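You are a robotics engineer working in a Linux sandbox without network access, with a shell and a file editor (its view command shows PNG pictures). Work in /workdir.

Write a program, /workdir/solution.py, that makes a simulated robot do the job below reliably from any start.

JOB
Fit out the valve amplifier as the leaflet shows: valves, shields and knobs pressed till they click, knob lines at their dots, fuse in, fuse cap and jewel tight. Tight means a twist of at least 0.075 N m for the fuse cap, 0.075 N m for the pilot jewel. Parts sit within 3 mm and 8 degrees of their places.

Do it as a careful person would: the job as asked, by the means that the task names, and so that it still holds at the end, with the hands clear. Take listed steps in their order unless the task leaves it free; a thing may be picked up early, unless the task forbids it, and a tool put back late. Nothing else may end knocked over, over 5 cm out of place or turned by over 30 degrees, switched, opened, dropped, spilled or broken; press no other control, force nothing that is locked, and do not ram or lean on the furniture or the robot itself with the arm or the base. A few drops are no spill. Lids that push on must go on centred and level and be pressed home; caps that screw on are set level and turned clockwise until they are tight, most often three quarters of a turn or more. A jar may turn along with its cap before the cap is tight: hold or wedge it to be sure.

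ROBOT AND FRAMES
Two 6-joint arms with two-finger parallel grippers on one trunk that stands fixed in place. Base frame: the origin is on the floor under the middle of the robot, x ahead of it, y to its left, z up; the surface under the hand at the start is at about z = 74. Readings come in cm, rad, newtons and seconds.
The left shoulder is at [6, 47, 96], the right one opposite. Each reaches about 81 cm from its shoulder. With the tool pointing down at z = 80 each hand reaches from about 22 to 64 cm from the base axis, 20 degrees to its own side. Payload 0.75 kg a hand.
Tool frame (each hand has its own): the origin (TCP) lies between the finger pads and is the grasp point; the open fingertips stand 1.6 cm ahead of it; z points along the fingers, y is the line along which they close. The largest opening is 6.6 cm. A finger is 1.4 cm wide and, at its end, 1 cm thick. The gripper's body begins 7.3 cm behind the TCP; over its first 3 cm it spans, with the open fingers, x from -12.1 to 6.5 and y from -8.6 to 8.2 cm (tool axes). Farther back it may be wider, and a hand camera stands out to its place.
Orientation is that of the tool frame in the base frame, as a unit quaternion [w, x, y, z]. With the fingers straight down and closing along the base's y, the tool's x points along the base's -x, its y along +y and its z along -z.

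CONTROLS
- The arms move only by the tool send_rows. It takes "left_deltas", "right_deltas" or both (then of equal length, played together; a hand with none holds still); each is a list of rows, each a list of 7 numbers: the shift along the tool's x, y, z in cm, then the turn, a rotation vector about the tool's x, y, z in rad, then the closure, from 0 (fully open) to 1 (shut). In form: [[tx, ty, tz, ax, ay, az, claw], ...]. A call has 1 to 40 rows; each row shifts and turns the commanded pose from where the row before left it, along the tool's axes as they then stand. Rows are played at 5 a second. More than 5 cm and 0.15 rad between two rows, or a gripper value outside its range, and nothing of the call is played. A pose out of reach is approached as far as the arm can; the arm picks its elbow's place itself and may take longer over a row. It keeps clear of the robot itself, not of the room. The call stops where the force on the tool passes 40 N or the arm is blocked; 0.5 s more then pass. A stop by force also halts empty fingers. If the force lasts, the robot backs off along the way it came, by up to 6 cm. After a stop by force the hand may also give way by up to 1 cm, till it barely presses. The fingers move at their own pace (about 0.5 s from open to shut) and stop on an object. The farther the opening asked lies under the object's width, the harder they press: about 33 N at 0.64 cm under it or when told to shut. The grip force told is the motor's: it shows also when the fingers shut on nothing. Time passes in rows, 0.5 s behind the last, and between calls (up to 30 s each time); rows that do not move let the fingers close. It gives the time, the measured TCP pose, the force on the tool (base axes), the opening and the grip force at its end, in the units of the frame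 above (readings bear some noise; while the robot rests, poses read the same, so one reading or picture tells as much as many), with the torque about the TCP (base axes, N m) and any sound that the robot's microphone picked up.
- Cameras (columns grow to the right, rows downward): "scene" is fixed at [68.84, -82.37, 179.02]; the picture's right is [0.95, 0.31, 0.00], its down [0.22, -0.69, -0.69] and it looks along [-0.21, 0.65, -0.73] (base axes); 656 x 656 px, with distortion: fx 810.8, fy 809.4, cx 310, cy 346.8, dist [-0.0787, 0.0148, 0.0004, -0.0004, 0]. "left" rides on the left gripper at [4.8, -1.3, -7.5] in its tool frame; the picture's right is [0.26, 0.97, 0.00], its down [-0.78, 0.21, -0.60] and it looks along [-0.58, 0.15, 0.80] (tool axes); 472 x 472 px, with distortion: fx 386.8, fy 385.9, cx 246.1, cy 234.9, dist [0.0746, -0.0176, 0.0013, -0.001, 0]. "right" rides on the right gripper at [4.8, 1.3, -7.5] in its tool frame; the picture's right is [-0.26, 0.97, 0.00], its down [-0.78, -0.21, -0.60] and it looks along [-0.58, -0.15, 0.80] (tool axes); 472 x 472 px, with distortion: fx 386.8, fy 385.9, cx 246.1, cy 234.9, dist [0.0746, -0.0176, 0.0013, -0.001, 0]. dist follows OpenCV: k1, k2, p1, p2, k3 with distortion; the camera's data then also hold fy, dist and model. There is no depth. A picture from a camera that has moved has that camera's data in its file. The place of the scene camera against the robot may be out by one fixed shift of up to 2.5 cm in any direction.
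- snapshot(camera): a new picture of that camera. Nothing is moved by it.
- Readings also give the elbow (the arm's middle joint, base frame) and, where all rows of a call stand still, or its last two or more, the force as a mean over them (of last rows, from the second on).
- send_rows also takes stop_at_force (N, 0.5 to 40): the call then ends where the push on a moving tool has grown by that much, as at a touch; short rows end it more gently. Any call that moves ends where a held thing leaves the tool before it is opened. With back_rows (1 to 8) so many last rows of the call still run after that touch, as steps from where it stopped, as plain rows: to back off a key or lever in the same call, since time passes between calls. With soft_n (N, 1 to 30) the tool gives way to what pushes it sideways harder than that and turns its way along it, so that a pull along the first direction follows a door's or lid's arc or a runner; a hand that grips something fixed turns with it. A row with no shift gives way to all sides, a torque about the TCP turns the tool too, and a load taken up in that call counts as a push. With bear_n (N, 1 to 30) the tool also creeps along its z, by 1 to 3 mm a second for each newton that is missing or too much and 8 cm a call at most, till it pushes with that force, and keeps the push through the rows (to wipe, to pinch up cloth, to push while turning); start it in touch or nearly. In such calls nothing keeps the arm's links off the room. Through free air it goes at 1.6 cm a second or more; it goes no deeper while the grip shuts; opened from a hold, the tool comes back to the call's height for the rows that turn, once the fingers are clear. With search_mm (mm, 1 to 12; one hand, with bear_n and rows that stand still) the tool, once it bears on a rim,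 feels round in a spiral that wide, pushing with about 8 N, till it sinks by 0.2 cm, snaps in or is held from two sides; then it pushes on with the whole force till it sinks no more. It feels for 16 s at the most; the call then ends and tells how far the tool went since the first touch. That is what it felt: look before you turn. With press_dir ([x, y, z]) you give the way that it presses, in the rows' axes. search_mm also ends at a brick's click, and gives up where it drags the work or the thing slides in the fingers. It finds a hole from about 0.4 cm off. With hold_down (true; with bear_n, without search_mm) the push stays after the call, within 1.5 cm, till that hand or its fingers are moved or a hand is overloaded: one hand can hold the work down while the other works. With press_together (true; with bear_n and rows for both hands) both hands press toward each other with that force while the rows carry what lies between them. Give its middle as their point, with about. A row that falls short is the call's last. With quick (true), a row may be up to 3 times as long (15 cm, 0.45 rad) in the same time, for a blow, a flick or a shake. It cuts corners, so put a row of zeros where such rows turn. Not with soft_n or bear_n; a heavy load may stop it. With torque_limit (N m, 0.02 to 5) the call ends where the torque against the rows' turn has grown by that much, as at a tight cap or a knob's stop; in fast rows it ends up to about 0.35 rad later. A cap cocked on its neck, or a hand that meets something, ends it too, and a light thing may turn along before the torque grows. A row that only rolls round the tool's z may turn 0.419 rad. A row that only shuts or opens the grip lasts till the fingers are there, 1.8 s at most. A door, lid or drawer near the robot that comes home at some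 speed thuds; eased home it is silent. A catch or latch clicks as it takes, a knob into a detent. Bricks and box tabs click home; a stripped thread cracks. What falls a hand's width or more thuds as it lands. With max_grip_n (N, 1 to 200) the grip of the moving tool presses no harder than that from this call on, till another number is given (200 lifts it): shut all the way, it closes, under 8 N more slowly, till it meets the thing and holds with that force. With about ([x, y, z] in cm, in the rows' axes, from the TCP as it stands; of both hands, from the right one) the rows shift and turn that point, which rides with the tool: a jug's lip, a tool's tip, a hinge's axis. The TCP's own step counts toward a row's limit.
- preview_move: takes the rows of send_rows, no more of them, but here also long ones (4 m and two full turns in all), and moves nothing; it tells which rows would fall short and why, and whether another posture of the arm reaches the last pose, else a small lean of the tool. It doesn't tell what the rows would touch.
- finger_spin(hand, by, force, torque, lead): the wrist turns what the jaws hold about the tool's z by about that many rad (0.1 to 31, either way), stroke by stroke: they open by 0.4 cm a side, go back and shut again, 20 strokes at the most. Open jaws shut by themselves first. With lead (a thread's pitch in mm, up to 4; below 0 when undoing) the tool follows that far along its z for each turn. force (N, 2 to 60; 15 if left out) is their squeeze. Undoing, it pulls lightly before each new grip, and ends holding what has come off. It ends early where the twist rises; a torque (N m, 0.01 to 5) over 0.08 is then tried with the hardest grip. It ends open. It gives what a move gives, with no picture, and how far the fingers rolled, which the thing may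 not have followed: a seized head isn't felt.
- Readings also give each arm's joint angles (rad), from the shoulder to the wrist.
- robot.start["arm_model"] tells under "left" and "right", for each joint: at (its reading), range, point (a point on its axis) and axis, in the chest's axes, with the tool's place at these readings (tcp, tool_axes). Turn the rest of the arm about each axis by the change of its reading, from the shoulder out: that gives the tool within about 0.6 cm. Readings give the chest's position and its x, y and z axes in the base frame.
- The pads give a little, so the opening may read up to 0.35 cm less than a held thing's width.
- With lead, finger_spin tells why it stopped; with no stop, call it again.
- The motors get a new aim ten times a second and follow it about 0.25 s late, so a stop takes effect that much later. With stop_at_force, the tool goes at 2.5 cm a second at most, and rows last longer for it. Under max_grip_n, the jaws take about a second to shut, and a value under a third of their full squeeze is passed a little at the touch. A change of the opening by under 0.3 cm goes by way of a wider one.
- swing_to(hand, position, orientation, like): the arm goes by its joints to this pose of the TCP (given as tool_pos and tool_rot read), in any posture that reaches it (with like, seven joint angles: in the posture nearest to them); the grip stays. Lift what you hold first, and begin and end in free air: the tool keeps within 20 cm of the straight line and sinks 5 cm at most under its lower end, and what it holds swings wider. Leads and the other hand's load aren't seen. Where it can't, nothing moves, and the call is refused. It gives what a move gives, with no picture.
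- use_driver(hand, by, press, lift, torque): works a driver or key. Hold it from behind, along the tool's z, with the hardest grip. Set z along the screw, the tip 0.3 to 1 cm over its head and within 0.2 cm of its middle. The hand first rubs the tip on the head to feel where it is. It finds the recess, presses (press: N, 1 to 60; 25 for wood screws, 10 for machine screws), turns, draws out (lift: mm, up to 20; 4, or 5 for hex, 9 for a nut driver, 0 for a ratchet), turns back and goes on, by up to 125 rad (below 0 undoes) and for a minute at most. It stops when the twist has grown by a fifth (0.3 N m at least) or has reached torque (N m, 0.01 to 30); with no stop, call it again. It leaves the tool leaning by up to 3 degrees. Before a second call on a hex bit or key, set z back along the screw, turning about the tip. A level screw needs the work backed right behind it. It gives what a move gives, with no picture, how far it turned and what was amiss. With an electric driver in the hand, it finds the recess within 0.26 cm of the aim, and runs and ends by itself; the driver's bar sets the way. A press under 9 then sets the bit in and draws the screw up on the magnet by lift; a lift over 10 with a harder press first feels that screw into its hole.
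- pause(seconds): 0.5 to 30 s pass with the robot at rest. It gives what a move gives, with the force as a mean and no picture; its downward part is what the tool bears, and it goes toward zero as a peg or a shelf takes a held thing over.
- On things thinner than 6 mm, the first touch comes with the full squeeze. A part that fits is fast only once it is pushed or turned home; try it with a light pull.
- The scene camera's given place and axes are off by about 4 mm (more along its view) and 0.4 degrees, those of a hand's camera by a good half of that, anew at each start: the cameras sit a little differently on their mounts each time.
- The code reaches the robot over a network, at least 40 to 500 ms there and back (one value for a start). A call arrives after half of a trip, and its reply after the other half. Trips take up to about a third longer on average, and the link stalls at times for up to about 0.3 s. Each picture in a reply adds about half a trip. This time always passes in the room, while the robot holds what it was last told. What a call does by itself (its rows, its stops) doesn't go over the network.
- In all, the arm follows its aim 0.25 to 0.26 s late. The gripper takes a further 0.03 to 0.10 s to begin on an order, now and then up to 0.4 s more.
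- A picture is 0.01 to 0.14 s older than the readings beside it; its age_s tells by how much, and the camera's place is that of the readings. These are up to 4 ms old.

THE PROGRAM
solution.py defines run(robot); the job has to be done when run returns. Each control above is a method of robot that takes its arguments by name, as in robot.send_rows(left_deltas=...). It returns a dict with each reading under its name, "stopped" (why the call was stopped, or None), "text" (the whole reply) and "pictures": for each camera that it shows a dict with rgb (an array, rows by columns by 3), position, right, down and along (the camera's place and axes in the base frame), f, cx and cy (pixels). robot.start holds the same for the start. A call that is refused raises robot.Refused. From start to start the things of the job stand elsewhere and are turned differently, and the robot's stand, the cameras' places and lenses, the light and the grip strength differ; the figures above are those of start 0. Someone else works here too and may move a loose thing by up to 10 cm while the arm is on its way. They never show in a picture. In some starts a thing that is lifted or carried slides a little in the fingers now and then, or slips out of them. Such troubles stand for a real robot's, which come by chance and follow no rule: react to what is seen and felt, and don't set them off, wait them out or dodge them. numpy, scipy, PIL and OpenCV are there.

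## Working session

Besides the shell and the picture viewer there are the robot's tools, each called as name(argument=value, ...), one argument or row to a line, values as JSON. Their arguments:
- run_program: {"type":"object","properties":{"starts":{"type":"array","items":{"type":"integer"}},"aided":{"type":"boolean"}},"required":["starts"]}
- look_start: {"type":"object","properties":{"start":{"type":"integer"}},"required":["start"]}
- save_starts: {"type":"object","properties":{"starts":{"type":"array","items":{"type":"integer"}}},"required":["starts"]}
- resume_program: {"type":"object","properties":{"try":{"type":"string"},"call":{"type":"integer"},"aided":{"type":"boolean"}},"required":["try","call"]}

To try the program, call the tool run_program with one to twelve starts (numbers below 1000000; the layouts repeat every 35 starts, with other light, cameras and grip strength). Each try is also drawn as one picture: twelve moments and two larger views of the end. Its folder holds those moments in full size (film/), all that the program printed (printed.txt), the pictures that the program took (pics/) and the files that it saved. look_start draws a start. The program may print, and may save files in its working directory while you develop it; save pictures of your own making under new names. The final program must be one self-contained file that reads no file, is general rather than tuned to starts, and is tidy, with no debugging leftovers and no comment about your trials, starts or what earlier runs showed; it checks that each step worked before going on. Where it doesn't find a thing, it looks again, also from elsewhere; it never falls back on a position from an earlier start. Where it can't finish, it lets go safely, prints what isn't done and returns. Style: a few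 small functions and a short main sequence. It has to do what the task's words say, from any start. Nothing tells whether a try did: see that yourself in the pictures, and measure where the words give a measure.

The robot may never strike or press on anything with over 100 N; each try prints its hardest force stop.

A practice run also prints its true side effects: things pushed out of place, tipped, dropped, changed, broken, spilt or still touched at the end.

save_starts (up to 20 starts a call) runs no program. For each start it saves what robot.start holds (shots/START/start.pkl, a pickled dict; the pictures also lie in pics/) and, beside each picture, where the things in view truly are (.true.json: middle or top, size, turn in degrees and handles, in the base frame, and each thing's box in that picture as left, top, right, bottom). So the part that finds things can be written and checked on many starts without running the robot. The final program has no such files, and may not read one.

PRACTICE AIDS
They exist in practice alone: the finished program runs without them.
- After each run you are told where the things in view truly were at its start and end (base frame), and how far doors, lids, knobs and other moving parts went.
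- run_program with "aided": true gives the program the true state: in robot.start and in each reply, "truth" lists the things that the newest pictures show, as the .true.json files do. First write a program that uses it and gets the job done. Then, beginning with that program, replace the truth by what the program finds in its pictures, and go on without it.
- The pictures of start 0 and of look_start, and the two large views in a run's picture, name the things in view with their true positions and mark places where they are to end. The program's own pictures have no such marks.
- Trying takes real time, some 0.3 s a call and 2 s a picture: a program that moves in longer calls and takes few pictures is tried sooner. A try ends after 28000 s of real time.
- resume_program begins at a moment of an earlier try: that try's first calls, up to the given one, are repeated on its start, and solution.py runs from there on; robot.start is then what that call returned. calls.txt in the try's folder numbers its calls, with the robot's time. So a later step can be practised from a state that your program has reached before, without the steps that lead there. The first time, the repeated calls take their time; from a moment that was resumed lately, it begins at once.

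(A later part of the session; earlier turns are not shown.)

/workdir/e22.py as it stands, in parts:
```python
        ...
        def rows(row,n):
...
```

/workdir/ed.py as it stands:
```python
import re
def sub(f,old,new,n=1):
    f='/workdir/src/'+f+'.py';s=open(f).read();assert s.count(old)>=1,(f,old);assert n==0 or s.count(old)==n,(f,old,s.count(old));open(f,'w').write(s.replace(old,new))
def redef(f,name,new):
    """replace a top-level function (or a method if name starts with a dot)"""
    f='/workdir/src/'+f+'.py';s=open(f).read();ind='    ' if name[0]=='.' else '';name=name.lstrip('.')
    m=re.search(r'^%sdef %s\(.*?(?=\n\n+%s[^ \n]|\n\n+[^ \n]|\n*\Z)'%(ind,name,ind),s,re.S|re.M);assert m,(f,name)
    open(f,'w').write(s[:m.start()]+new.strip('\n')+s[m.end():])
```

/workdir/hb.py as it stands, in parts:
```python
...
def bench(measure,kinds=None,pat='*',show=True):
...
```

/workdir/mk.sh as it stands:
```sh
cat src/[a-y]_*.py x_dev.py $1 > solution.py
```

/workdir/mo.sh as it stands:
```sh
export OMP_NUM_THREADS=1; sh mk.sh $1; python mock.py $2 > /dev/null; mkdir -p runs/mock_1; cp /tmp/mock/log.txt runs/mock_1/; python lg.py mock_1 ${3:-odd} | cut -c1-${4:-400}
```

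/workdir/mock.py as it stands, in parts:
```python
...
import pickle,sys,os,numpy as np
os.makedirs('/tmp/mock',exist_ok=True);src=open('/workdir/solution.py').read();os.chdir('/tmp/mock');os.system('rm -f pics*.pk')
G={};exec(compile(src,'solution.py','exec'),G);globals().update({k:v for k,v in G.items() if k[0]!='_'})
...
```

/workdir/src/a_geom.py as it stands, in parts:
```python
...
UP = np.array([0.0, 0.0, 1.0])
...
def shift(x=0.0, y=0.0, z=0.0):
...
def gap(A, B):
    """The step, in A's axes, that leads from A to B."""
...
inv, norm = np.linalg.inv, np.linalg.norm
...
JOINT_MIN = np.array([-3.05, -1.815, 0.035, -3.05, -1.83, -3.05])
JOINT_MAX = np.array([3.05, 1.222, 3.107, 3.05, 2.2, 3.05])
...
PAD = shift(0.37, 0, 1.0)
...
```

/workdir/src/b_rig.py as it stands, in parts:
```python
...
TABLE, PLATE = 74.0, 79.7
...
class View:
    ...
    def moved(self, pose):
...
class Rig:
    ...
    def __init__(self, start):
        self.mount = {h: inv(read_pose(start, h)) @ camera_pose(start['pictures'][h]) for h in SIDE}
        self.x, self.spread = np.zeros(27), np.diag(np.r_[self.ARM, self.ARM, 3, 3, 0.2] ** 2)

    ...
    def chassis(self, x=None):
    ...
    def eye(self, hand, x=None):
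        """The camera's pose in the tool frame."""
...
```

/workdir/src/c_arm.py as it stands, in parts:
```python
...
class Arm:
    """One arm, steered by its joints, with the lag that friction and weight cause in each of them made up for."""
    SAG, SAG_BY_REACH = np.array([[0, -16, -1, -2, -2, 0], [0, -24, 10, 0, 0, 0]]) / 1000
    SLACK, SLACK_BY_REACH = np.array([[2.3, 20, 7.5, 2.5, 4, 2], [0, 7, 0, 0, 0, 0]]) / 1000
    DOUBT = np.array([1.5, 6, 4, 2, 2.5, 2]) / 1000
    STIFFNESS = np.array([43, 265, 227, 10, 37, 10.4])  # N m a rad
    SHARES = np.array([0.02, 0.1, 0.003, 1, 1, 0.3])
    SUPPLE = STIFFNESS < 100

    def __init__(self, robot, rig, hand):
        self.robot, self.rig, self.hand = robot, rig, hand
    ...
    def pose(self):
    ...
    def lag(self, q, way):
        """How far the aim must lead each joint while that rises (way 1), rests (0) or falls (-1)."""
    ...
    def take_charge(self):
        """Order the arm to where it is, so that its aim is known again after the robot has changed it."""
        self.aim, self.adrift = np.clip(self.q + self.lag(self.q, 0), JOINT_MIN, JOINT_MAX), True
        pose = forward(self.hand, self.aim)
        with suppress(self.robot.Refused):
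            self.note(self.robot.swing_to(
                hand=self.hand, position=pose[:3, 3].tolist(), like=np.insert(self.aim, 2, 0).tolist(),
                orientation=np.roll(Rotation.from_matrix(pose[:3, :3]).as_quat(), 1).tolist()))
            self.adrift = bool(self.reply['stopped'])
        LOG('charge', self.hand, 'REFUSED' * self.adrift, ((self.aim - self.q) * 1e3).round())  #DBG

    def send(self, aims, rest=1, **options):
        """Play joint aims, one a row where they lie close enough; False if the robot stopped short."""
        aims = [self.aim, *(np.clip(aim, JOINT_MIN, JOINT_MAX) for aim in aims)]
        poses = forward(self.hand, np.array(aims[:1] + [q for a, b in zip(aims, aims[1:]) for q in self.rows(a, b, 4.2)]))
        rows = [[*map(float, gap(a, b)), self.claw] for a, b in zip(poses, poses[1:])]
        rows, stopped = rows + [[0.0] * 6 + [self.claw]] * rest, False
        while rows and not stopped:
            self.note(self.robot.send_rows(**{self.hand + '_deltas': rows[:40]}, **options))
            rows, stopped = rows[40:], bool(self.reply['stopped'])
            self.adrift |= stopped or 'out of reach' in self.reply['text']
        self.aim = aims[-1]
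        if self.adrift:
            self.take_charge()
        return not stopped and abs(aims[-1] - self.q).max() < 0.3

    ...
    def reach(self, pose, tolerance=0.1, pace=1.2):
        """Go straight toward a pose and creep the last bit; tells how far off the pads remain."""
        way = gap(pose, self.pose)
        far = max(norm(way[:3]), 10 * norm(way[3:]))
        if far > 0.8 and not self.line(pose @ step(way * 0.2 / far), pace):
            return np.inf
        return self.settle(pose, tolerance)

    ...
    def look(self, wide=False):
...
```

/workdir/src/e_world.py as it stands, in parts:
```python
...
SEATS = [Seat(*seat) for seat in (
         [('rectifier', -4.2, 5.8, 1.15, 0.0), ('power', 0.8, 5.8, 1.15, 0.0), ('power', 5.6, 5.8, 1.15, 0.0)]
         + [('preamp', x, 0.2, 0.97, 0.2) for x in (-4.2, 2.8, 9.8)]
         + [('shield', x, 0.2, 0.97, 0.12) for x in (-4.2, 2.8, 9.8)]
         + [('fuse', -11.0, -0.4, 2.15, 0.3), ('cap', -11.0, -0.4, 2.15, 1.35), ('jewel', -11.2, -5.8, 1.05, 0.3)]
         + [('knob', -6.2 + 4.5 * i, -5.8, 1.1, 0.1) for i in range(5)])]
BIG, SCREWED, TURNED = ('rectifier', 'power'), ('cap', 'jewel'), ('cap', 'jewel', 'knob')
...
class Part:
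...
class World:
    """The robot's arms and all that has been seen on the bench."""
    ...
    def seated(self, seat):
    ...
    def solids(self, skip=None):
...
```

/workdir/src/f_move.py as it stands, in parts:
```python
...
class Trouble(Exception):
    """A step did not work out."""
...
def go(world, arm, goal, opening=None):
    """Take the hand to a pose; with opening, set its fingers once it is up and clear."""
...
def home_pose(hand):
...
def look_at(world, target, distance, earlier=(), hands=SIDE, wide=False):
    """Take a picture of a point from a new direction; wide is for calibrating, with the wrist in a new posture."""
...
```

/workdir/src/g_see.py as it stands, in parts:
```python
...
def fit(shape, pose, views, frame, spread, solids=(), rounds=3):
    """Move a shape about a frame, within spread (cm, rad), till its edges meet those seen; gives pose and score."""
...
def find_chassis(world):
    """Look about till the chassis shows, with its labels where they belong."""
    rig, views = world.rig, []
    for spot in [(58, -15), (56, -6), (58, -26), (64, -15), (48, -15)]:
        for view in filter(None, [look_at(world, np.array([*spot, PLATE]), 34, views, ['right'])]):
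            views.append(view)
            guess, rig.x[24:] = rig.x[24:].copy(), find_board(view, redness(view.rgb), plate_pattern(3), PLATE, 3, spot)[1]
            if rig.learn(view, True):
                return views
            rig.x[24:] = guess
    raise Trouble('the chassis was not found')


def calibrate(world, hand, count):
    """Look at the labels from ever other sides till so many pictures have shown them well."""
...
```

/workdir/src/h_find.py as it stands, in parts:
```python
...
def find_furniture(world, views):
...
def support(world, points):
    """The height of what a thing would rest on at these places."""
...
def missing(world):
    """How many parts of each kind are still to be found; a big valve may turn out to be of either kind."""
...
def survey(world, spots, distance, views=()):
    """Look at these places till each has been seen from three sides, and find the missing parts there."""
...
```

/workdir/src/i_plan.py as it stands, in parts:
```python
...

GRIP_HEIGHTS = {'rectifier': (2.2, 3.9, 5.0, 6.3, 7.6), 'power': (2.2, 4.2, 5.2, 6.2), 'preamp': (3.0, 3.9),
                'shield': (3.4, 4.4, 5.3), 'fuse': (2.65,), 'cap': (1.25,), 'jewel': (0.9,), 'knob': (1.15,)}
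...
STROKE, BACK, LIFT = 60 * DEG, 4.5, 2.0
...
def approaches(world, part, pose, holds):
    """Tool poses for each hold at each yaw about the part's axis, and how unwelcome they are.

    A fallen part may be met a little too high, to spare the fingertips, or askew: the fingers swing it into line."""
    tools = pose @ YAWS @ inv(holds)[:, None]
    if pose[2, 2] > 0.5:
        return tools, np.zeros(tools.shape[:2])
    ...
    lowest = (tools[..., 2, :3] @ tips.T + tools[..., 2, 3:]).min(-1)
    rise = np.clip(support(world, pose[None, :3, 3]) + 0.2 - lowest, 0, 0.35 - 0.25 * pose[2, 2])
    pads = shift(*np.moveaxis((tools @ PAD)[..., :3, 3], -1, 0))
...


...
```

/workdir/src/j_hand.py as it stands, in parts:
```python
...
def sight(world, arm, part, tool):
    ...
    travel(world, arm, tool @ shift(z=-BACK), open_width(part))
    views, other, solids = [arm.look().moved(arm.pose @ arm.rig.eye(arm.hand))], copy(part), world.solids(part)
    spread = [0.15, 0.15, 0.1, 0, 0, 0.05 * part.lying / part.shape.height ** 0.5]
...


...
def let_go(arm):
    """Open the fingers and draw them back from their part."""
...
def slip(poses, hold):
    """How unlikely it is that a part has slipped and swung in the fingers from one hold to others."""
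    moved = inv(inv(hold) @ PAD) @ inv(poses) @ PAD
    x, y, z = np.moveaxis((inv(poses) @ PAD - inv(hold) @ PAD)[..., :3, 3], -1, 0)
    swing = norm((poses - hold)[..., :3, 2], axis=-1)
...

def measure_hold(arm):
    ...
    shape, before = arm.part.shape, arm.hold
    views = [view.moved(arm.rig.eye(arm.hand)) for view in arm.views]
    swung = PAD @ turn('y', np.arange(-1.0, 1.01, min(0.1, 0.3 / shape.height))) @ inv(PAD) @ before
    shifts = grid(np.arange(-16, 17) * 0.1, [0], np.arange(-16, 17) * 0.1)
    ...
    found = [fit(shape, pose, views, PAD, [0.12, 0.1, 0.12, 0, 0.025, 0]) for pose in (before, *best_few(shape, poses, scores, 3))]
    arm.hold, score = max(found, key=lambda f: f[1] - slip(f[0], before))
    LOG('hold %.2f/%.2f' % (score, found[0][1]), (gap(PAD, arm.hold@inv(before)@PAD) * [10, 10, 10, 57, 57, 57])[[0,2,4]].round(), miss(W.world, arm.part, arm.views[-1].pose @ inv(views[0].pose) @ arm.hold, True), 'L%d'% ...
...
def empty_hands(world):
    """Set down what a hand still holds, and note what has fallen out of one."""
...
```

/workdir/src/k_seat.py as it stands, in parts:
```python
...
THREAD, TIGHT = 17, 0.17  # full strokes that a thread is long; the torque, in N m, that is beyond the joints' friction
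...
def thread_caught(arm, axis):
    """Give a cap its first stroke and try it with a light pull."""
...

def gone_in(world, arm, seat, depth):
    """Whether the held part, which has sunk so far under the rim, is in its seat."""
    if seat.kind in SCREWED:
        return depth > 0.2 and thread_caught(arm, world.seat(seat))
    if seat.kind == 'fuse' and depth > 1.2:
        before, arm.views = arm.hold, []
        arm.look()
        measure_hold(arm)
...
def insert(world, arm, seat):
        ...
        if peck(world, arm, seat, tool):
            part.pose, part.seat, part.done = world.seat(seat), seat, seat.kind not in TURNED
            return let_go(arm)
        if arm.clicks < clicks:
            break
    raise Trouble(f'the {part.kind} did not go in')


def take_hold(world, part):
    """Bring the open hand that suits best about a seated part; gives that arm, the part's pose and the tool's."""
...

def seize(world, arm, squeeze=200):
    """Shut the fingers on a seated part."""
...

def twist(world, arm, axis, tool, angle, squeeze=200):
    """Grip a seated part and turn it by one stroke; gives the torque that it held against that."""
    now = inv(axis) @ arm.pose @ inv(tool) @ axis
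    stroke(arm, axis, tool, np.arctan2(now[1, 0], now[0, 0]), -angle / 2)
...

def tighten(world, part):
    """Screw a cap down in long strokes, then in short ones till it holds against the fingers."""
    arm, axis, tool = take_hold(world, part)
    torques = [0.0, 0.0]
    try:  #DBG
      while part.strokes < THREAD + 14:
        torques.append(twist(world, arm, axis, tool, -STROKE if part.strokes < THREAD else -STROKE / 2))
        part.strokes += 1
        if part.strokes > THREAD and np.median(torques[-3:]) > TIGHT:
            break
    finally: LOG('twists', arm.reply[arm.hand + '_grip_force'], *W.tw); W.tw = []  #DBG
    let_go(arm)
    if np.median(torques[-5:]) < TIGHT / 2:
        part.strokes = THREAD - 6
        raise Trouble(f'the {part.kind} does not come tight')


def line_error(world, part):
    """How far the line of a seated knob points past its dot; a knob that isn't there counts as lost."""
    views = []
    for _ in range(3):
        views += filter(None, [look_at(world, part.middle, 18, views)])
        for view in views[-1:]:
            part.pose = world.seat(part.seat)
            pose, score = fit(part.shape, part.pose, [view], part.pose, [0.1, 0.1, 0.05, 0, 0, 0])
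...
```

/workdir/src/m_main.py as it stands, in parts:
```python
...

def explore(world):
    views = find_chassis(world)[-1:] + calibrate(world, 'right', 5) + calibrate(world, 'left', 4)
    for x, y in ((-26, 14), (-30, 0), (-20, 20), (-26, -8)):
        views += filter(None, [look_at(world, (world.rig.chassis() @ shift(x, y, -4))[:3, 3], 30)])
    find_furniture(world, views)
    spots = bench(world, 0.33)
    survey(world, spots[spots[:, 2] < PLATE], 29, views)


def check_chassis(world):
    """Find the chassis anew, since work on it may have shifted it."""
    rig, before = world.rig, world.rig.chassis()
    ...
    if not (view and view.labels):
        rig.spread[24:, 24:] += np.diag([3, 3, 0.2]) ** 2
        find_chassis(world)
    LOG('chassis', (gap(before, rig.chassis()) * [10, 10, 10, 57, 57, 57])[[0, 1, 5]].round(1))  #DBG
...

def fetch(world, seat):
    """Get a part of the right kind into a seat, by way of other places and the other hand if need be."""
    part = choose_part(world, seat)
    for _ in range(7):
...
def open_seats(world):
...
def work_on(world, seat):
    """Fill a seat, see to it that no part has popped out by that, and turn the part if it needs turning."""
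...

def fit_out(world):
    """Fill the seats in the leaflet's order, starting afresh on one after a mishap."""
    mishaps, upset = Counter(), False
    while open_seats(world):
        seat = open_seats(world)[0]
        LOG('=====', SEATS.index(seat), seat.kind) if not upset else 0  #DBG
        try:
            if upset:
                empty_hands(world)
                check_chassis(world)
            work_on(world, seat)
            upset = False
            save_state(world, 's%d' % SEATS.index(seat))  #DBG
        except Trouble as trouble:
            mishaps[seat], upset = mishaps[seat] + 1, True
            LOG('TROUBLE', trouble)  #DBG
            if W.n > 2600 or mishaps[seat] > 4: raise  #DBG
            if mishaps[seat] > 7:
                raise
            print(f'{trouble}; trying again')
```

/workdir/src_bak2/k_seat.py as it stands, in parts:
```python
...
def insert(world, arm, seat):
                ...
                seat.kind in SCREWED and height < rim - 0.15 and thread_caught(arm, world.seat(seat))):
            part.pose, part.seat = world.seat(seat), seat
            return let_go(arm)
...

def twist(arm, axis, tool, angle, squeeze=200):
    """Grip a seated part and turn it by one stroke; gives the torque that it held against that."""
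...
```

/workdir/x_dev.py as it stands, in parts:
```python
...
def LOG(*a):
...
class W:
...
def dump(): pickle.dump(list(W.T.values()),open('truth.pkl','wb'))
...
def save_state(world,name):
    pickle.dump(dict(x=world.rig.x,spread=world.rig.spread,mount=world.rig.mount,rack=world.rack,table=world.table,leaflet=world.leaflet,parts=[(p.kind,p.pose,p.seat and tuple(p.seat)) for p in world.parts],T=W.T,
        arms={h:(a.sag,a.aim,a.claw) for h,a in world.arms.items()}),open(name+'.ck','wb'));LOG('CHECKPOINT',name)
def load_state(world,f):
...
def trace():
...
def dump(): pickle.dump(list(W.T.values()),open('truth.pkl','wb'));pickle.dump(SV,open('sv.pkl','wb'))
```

```bash
cd /workdir; export OMP_NUM_THREADS=1; python - <<'E'
from ed import *
sub('c_arm','[[0, -16, -1, -2, -2, 0]','[[0, -27, -3, -1, -2, 0]')
sub('c_arm','''        self.aim, self.adrift = np.clip(self.q + self.lag(self.q, 0), JOINT_MIN, JOINT_MAX), True
''','''        self.aim, self.adrift, self.played = np.clip(self.q + self.lag(self.q, 0), JOINT_MIN, JOINT_MAX), True, 0
''')
sub('c_arm','''        LOG('charge', self.hand, 'REFUSED' * self.adrift, ((self.aim - self.q) * 1e3).round())  #DBG
''','''        LOG('charge REFUSED') if self.adrift else 0  #DBG

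    def refresh(self):
        """Take charge anew before fine work, since the robot's aim strays over many rows."""
        if self.played > 90:
            self.take_charge()
''')
sub('c_arm','''        while rows and not stopped:''','''        self.played += len(rows)
        while rows and not stopped:''')
sub('c_arm','''        way = gap(pose, self.pose)
        far = max''','''        self.refresh()
        way = gap(pose, self.pose)
        far = max''')
sub('k_seat','''    now = inv(axis) @ arm.pose''','''    arm.refresh()
    now = inv(axis) @ arm.pose''')
sub('i_plan',"'rectifier': (2.2, 3.9, 5.0, 6.3, 7.6)","'rectifier': (2.2, 4.2, 5.2, 6.3, 7.6)")
sub('i_plan',"""    rise = np.clip(support(world, pose[None, :3, 3]) + 0.2 - lowest, 0, 0.35 - 0.25 * pose[2, 2])""",
"""    rise = np.clip(support(world, pose[None, :3, 3]) + 0.2 - lowest, 0, 0.35 - 0.25 * pose[2, 2] + 0.2 * (part.kind == 'fuse'))""")
sub('j_hand','''    moved = inv(inv(hold) @ PAD) @ inv(poses) @ PAD
''','')
sub('j_hand','''    views, other, solids = [arm.look().moved(arm.pose @ arm.rig.eye(arm.hand))], copy(part), world.solids(part)''','''    views, solids = [arm.look().moved(arm.pose @ arm.rig.eye(arm.hand))], world.solids(part)''')
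sub('j_hand','''for view in arm.views]
    swung''','''for view in arm.views + arm.views[-1:]]
    swung''')
sub('j_hand','''    arm.hold, score = max(found, key=lambda f: f[1] - slip(f[0], before))''','''    arm.hold, score = max(found, key=lambda f: f[1] - 1.5 * slip(f[0], before) + 0.04 * (f is found[0]))''')
redef('k_seat','gone_in','''
def gone_in(world, arm, seat, depth):
    """Whether the held part, which has sunk so far under the rim, is in its seat."""
    if seat.kind in SCREWED:
        return depth > 0.2 and thread_caught(arm, world.seat(seat))
    return depth > 1.2 if seat.kind == 'fuse' else arm.clicked
''')
sub('k_seat','''        if arm.clicks < clicks:
            break
    raise Trouble(f'the {part.kind} did not go in')''','''        if arm.clicks < clicks:
            break
        arm.views = []
    raise Trouble(f'the {part.kind} did not go in')''')
sub('k_seat','def seize(world, arm,','def seize(arm,');sub('k_seat','seize(world, arm','seize(arm',0)
sub('k_seat','twist(world, arm','twist(arm',0)
redef('k_seat','tighten','''
def tighten(world, part):
    """Screw a cap down in long strokes, then in short ones till it holds against the fingers."""
    arm, axis, tool = take_hold(world, part)
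    torques, tight = [0.0, 0.0], False
    while not tight and part.strokes < THREAD + 14:
        torques.append(twist(arm, axis, tool, -STROKE if part.strokes < THREAD else -STROKE / 2))
        part.strokes += 1
        tight = part.strokes > THREAD + 1 and np.median(torques[-3:]) > TIGHT
    LOG('twists', *W.tw); W.tw = []  #DBG
    let_go(arm)
    if not tight and np.median(torques[-5:]) < TIGHT / 2:
        part.strokes = THREAD - 6
        raise Trouble(f'the {part.kind} does not come tight')


def check_fuse(world, part):
    """Make sure that the end of the fuse stands out of its holder."""
    views = []
    for _ in range(2):
        views += filter(None, [look_at(world, part.middle + UP, 17, views)])
    score = fit(part.shape, part.pose, views, part.pose, [0.06, 0.06, 0.08, 0, 0, 0], world.solids(part))[1]
    LOG('fuse seen %.2f' % score, [v.labels for v in views])  #DBG
''')
sub('h_find','''    rig, views = world.rig, []
''','''    rig, views = world.rig, []
    rig.spread[24:, 24:] += np.diag([3, 3, 0.2]) ** 2
''')
sub('b_rig','np.r_[self.ARM, self.ARM, 3, 3, 0.2]','np.r_[self.ARM, self.ARM, self.CREEP]')
sub('m_main','''        rig.spread[24:, 24:] += np.diag([3, 3, 0.2]) ** 2
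''','')
sub('m_main','''        fetch(world, seat)
    part = world.seated(seat)
''','''        if seat.kind == 'fuse': check_fuse(world, Part('fuse', world.seat(seat)))  #DBG
        fetch(world, seat)
    part = world.seated(seat)
    if seat.kind == 'fuse':
        check_fuse(world, part)
''')
sub('k_seat',"world.seat(seat), seat, seat.kind not in TURNED","world.seat(seat), seat, False")
redef('m_main','explore','''
def explore(world):
    """Calibrate both hands on the chassis, then find the rack, the leaflet and the loose parts."""
    views = find_chassis(world)[-1:] + calibrate(world, 'right', 5) + calibrate(world, 'left', 4)
    for x, y in ((-26, 14), (-30, 0), (-20, 20), (-26, -8)):
        views += filter(None, [look_at(world, (world.rig.chassis() @ shift(x, y, -4))[:3, 3], 30)])
    find_furniture(world, views)
    spots = bench(world, 0.33)
    survey(world, spots[spots[:, 2] < PLATE], 29, views)
    LOG('found',dict(missing(world)),[(p.kind[:3],round(float(p.score),2)) for p in world.parts[-4:]]);save_state(world,'s')  #DBG
''')
redef('m_main','fit_out','''
def fit_out(world):
    """Fill the open seats in the leaflet's order, starting afresh on one after a mishap."""
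    mishaps, upset = Counter(), False
    while open_seats(world):
        seat = open_seats(world)[0]
        try:
            if world.leaflet is None:
                explore(world)
            elif upset:
                empty_hands(world)
                check_chassis(world)
            LOG('=====', SEATS.index(seat), seat.kind) if not upset else 0  #DBG
            work_on(world, seat)
            upset = False
            save_state(world, 's%d' % SEATS.index(seat))  #DBG
        except Trouble as trouble:
            mishaps[seat], upset = mishaps[seat] + 1, True
            LOG('twists', *W.tw) if W.tw else 0; W.tw = []; LOG('TROUBLE', trouble)  #DBG
            if W.n > 1700 or mishaps[seat] > 4: raise  #DBG
            if mishaps[seat] > 9:
                raise
            print(f'{trouble}; trying again')


def withdraw(world):
    """Put down whatever is still held and take both hands clear."""
    with suppress(Trouble):
        empty_hands(world)
    for arm in world.arms.values():
        with suppress(Trouble):
            go(world, arm, home_pose(arm.hand))


def run(robot):
    world = World(robot)
    W.world = world  #DBG
    try:
        fit_out(world)
        for part in world.parts:  # work on one knob may have turned its neighbour
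            part.done = part.kind != 'knob'
        fit_out(world)
    except (Trouble, robot.Refused) as trouble:
        print(f'giving up: {trouble}')
    withdraw(world)
    for seat in open_seats(world):
        print(f'not done: the {seat.kind} at x {seat.x}, y {seat.y} on the chassis')
''')
E
cat > e15.py <<'E'
_run=run
def run(robot):
    robot=W(robot)
    try: _run(robot);LOG('END',len(open_seats(W.world)))
    except Exception: trace()
    finally: dump()
E
grep -n "part.done" src/*.py; time sh mo.sh e15.py 1 all 200 | tail -12; tail -1 /tmp/mock/log.txt
```

```text
src/k_seat.py:75:            part.pose, part.seat, part.done = world.seat(seat), seat, seat.kind not in TURNED
src/k_seat.py:206:            arm.heard, part.done = '', part.kind != 'knob'
src/m_main.py:91:    part.done = True
5 preamp@274 | 2.9 r15/3.0 | locate 0.65 0.0 e6,0,1 t0/0 | S.60 lead 0.00 [0 0 0] e6,0,1 t0/0 | H.60/0.60 [0 0 0] L9 | H.60/0.60 [0 0 0] L9 | p0 0,0,0 snap
6 shield@303 | 5.5 r38/3.4 | locate 0.60 0.0 e5,1,-1 t0/0 | S.60 lead 0.00 [0 0 0] e5,1,-1 t0/0 | H.60/0.60 [0 0 0] L9 | H.60/0.60 [0 0 0] L9 | p0 0,0,1 snap
7 shield@335 | 4.2 r22/3.4 | locate 0.60 0.0 e5,-1,2 t0/0 | S.60 lead 0.00 [0 0 0] e5,-1,2 t0/0 | H.60/0.60 [0 0 0] L9 | H.60/0.60 [0 0 0] L9 | p0 0,0,1 snap
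8 shield@370 | 4.5 r22/4.4 | locate 0.60 0.0 e7,-1,-1 t0/0 | S.60 lead 0.00 [0 0 0] e7,-1,-1 t0/0 | H.60/0.60 [0 0 0] L9 | H.60/0.60 [0 0 0] L9 | p0 0,0,1 snap
9 fuse@403 | 4.2 r0/2.6 | locate 0.65 0.0 e5,-1,0 t0/0 | S.60 lead 0.00 [0 0 0] e5,-1,0 t0/0 | H.60/0.60 [0 0 0] L9 | H.60/0.60 [0 0 0] L9 | p0 0,0,-1  | H.60/0.60 [0 0 0] L9
10 cap@441 | 5.3 r22/1.2 | locate 0.60 0.0 | S.60 lead 0.00 [0 0 0] | H.60/0.60 [0 0 0] L9 | H.60/0.60 [0 0 0] L9 | p0 0,0,-1  | pull 0.90 | take right 22 y90 9 [0 0 0] | twists 0.2 59:30/0/-4 59:30/0
11 jewel@563 | 3.7 r0/0.9 | locate 0.60 0.0 | S.60 lead 0.00 [0 0 0] | H.60/0.60 [0 0 0] L9 | H.60/0.60 [0 0 0] L9 | p0 0,0,0  | pull 0.74 | take right 0 y90 9 [0 0 0] | twists 0.2 60:30/0/-3 60:30/0/
12 knob@678 | 2.8 r0/1.1 | locate 0.60 0.0 e4,-3,2 t0/0 | S.60 lead 0.00 [0 0 0] e4,-3,2 t0/0 | H.60/0.60 [0 0 0] L9 | line 0 1.00 | H.60/0.60 [0 0 0] L9 | line 0 1.00 | p0 0,0,0 snap | dot 0 1.00 0.6
13 knob@710 | 3.1 r0/1.1 | locate 0.60 0.0 e3,-1,0 t0/0 | S.60 lead 0.00 [0 0 0] e3,-1,0 t0/0 | H.60/0.60 [0 0 0] L9 | line 0 1.00 | H.60/0.60 [0 0 0] L9 | line 0 1.00 | p0 0,0,0 snap | dot 0 1.00 0.6
14 knob@741 | 3.3 r0/1.1 | locate 0.60 0.0 e3,-1,-1 t0/0 | S.60 lead 0.00 [0 0 0] e3,-1,-1 t0/0 | H.60/0.60 [0 0 0] L9 | line 0 1.00 | H.60/0.60 [0 0 0] L9 | line 0 1.00 | p0 0,0,0 snap | dot 86 1.00 
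15 knob@795 | 10.9 r-90/1.1L>r45/1.1 | locate 0.60 0.0 e4,1,0 t90/87 | S.60 lead 0.00 [0 0 0] e4,1,0 t90/87 | down [3 -12 1] lean 0 | H.60/0.60 [0 0 0] L9 | line 0 1.00 | H.60/0.60 [0 0 0] L9 | line 0
16 knob@864 | 4.1 r0/1.1 | locate 0.60 0.0 e5,0,-3 t0/0 | S.60 lead 0.00 [0 0 0] e5,0,-3 t0/0 | H.60/0.60 [0 0 0] L9 | line 0 1.00 | H.60/0.60 [0 0 0] L9 | line 0 1.00 | p0 0,0,0 snap | dot 0 1.00 0.6
[900 72s] EXC     W.last=robot.snapshot(camera='scene').get('truth');LOG('END')   File "solution.py", line 1894, in g     r=f(**kw);W.n+=1;s.note(r)   File "/workdir/mock.py", line 35, in snapshot     C=s.T[camera]@s.m[camera];return dict(s.reply(),pictures={camera:dict(s.start['pictures'][camera],position=C[:3,3],right=C[:3,0],down=C[:3,1],along=C[:3,2])}) KeyError: 'scene' Traceback (most recent call last):
  File "<stdin>", line 71, in <module>
  File "/workdir/ed.py", line 3, in sub
    f='/workdir/src/'+f+'.py';s=open(f).read();assert s.count(old)>=1,(f,old);assert n==0 or s.count(old)==n,(f,old,s.count(old));open(f,'w').write(s.replace(old,new))
                                                      ^^^^^^^^^^^^^^^
AssertionError: ('/workdir/src/h_find.py', '    rig, views = world.rig, []\n')
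Traceback (most recent call last):
  File "/workdir/mock.py", line 4, in <module>
    G={};exec(compile(src,'solution.py','exec'),G);globals().update({k:v for k,v in G.items() if k[0]!='_'})
         ~~~~^^^^^^^^^^^^^^^^^^^^^^^^^^^^^^^^^^^^^
  File "solution.py", line 1959, in <module>
    _run=run
         ^^^
NameError: name 'run' is not defined

real	0m0.538s
user	0m0.445s
sys	0m0.077s
```

```bash
cd /workdir; export OMP_NUM_THREADS=1; python - <<'E'
from ed import *
sub('g_see','''    rig, views = world.rig, []
''','''    rig, views = world.rig, []
    rig.spread[24:, 24:] += np.diag([3, 3, 0.2]) ** 2
''')
sub('b_rig','np.r_[self.ARM, self.ARM, 3, 3, 0.2]','np.r_[self.ARM, self.ARM, self.CREEP]')
sub('m_main','''        rig.spread[24:, 24:] += np.diag([3, 3, 0.2]) ** 2
''','')
sub('m_main','''        fetch(world, seat)
    part = world.seated(seat)
''','''        if seat.kind == 'fuse': check_fuse(world, Part('fuse', world.seat(seat)))  #DBG
        fetch(world, seat)
    part = world.seated(seat)
    if seat.kind == 'fuse':
        check_fuse(world, part)
''')
sub('k_seat',"part.pose, part.seat, part.done = world.seat(seat), seat, seat.kind not in TURNED","part.pose, part.seat = world.seat(seat), seat")
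redef('m_main','explore','''
def explore(world):
    """Calibrate both hands on the chassis, then find the rack, the leaflet and the loose parts."""
    views = find_chassis(world)[-1:] + calibrate(world, 'right', 5) + calibrate(world, 'left', 4)
    for x, y in ((-26, 14), (-30, 0), (-20, 20), (-26, -8)):
        views += filter(None, [look_at(world, (world.rig.chassis() @ shift(x, y, -4))[:3, 3], 30)])
    find_furniture(world, views)
    spots = bench(world, 0.33)
    survey(world, spots[spots[:, 2] < PLATE], 29, views)
    LOG('found',dict(missing(world)),[(p.kind[:3],round(float(p.score),2)) for p in world.parts[-4:]]);save_state(world,'s')  #DBG
''')
redef('m_main','fit_out','''
def fit_out(world):
    """Fill the open seats in the leaflet's order, starting afresh on one after a mishap."""
    mishaps, upset = Counter(), False
    while open_seats(world):
        seat = open_seats(world)[0]
        try:
            if world.leaflet is None:
                explore(world)
            elif upset:
                empty_hands(world)
                check_chassis(world)
            LOG('=====', SEATS.index(seat), seat.kind) if not upset else 0  #DBG
            work_on(world, seat)
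            upset = False
            save_state(world, 's%d' % SEATS.index(seat)) if world.parts[0].done or 1 else 0  #DBG
        except Trouble as trouble:
            mishaps[seat], upset = mishaps[seat] + 1, True
            LOG('twists', *W.tw) if W.tw else 0; W.tw = []; LOG('TROUBLE', trouble)  #DBG
            if W.n > 1700 or mishaps[seat] > 4: raise  #DBG
            if mishaps[seat] > 9:
                raise
            print(f'{trouble}; trying again')


def withdraw(world):
    """Put down whatever is still held and take both hands clear."""
    with suppress(Trouble):
        empty_hands(world)
    for arm in world.arms.values():
        with suppress(Trouble):
            go(world, arm, home_pose(arm.hand))


def run(robot):
    world = World(robot)
    W.world = world  #DBG
    try:
        fit_out(world)
        for part in world.parts:  # work on one knob may have turned its neighbour
            part.done = part.kind != 'knob'
        fit_out(world)
    except (Trouble, robot.Refused) as trouble:
        print(f'giving up: {trouble}')
    withdraw(world)
    for seat in open_seats(world):
        print(f'not done: the {seat.kind} at x {seat.x}, y {seat.y} on the chassis')
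''')
sub('m_main',"save_state(world, 's%d' % SEATS.index(seat)) if world.parts[0].done or 1 else 0","save_state(world, 's%d' % SEATS.index(seat))")
E
sed -i "s/open(name+'.ck','wb'));LOG/open(name+'x'*os.path.exists(name+'.ck')+'.ck','wb'));LOG/" x_dev.py; sed -i "s/rm -f pics\*.pk/rm -f pics*.pk *.ck/" mock.py; time sh mo.sh e15.py 1 all 200 | tail -n +11; tail -1 /tmp/mock/log.txt
```

```text
8 shield@381 | 4.5 r22/4.4 | locate 0.60 0.0 e7,-1,-1 t0/0 | S.60 lead 0.00 [0 0 0] e7,-1,-1 t0/0 | H.60/0.60 [0 0 0] L9 | H.60/0.60 [0 0 0] L9 | p0 0,0,1 snap
9 fuse@415 | fuse seen 0.60 [9, 9] | 4.2 r0/2.6 | locate 0.65 0.0 e5,-1,0 t0/0 | S.60 lead 0.00 [0 0 0] e5,-1,0 t0/0 | H.60/0.60 [0 0 0] L9 | H.60/0.60 [0 0 0] L9 | p0 0,0,-1  | fuse seen 0.60 [9, 9]
10 cap@459 | 5.3 r22/1.2 | locate 0.60 0.0 | S.60 lead 0.00 [0 0 0] | H.60/0.60 [0 0 0] L9 | H.60/0.60 [0 0 0] L9 | p0 0,0,-1  | pull 0.90 | take right 22 y90 9 [0 0 0] | twists 59:30/0/-4 59:30/0/-4 
11 jewel@592 | 3.7 r0/0.9 | locate 0.60 0.0 | S.60 lead 0.00 [0 0 0] | H.60/0.60 [0 0 0] L9 | H.60/0.60 [0 0 0] L9 | p0 0,0,0  | pull 0.74 | take right 0 y90 9 [0 0 0] | twists 60:30/0/-3 60:30/0/-3 6
12 knob@720 | 2.8 r0/1.1 | locate 0.60 0.0 e4,-3,2 t0/0 | S.60 lead 0.00 [0 0 0] e4,-3,2 t0/0 | H.60/0.60 [0 0 0] L9 | line 0 1.00 | H.60/0.60 [0 0 0] L9 | line 0 1.00 | p0 0,0,0 snap | dot 0 1.00 0.6
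13 knob@753 | 3.1 r0/1.1 | locate 0.60 0.0 e3,-1,0 t0/0 | S.60 lead 0.00 [0 0 0] e3,-1,0 t0/0 | H.60/0.60 [0 0 0] L9 | line 85 1.00 | H.60/0.60 [0 0 0] L9 | line 0 1.00 | H.60/0.60 [0 0 0] L9 | line 8
14 knob@798 | 3.3 r0/1.1 | locate 0.60 0.0 e3,-1,-1 t0/0 | S.60 lead 0.00 [0 0 0] e3,-1,-1 t0/0 | H.60/0.60 [0 0 0] L9 | line 0 1.00 | H.60/0.60 [0 0 0] L9 | line 0 1.00 | p0 0,0,0 snap | dot 0 1.00 0
15 knob@831 | 10.9 r-90/1.1L>r45/1.1 | locate 0.60 0.0 e4,1,0 t90/87 | S.60 lead 0.00 [0 0 0] e4,1,0 t90/87 | down [3 -12 1] lean 0 | H.60/0.60 [0 0 0] L9 | line 0 1.00 | H.60/0.60 [0 0 0] L9 | line 0
16 knob@895 | 4.1 r0/1.1 | locate 0.60 0.0 e5,0,-3 t0/0 | S.60 lead 0.00 [0 0 0] e5,0,-3 t0/0 | H.60/0.60 [0 0 0] L9 | line 0 1.00 | H.60/0.60 [0 0 0] L9 | line 0 1.00 | p0 0,0,0 snap | dot 0 1.00 0.6
12 knob@929 | dot 86 1.00 0.60 9  | take right 0 y90 9 [0 0 0] | twists 28:30/0/-4 28:30/0/-4 28:30/0/-4 snap | dot 86 1.00 0.60 9  | take right 0 y90 9 [0 0 0] | twists 28:30/0/-4 28:30/0/-4 28:30/0/
13 knob@977 | dot 0 1.00 0.60 9 
14 knob@979 | dot 0 1.00 0.60 9 
15 knob@981 | dot 0 1.00 0.60 9 
16 knob@983 | dot 0 1.00 0.60 9  | END 0
[989 96s] END 0
real	1m35.816s
user	1m35.207s
sys	0m1.075s
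```

```bash
cd /workdir; sh mk.sh e15.py; rm -rf src_bak3; cp -r src src_bak3
```

```text
(no output)
```

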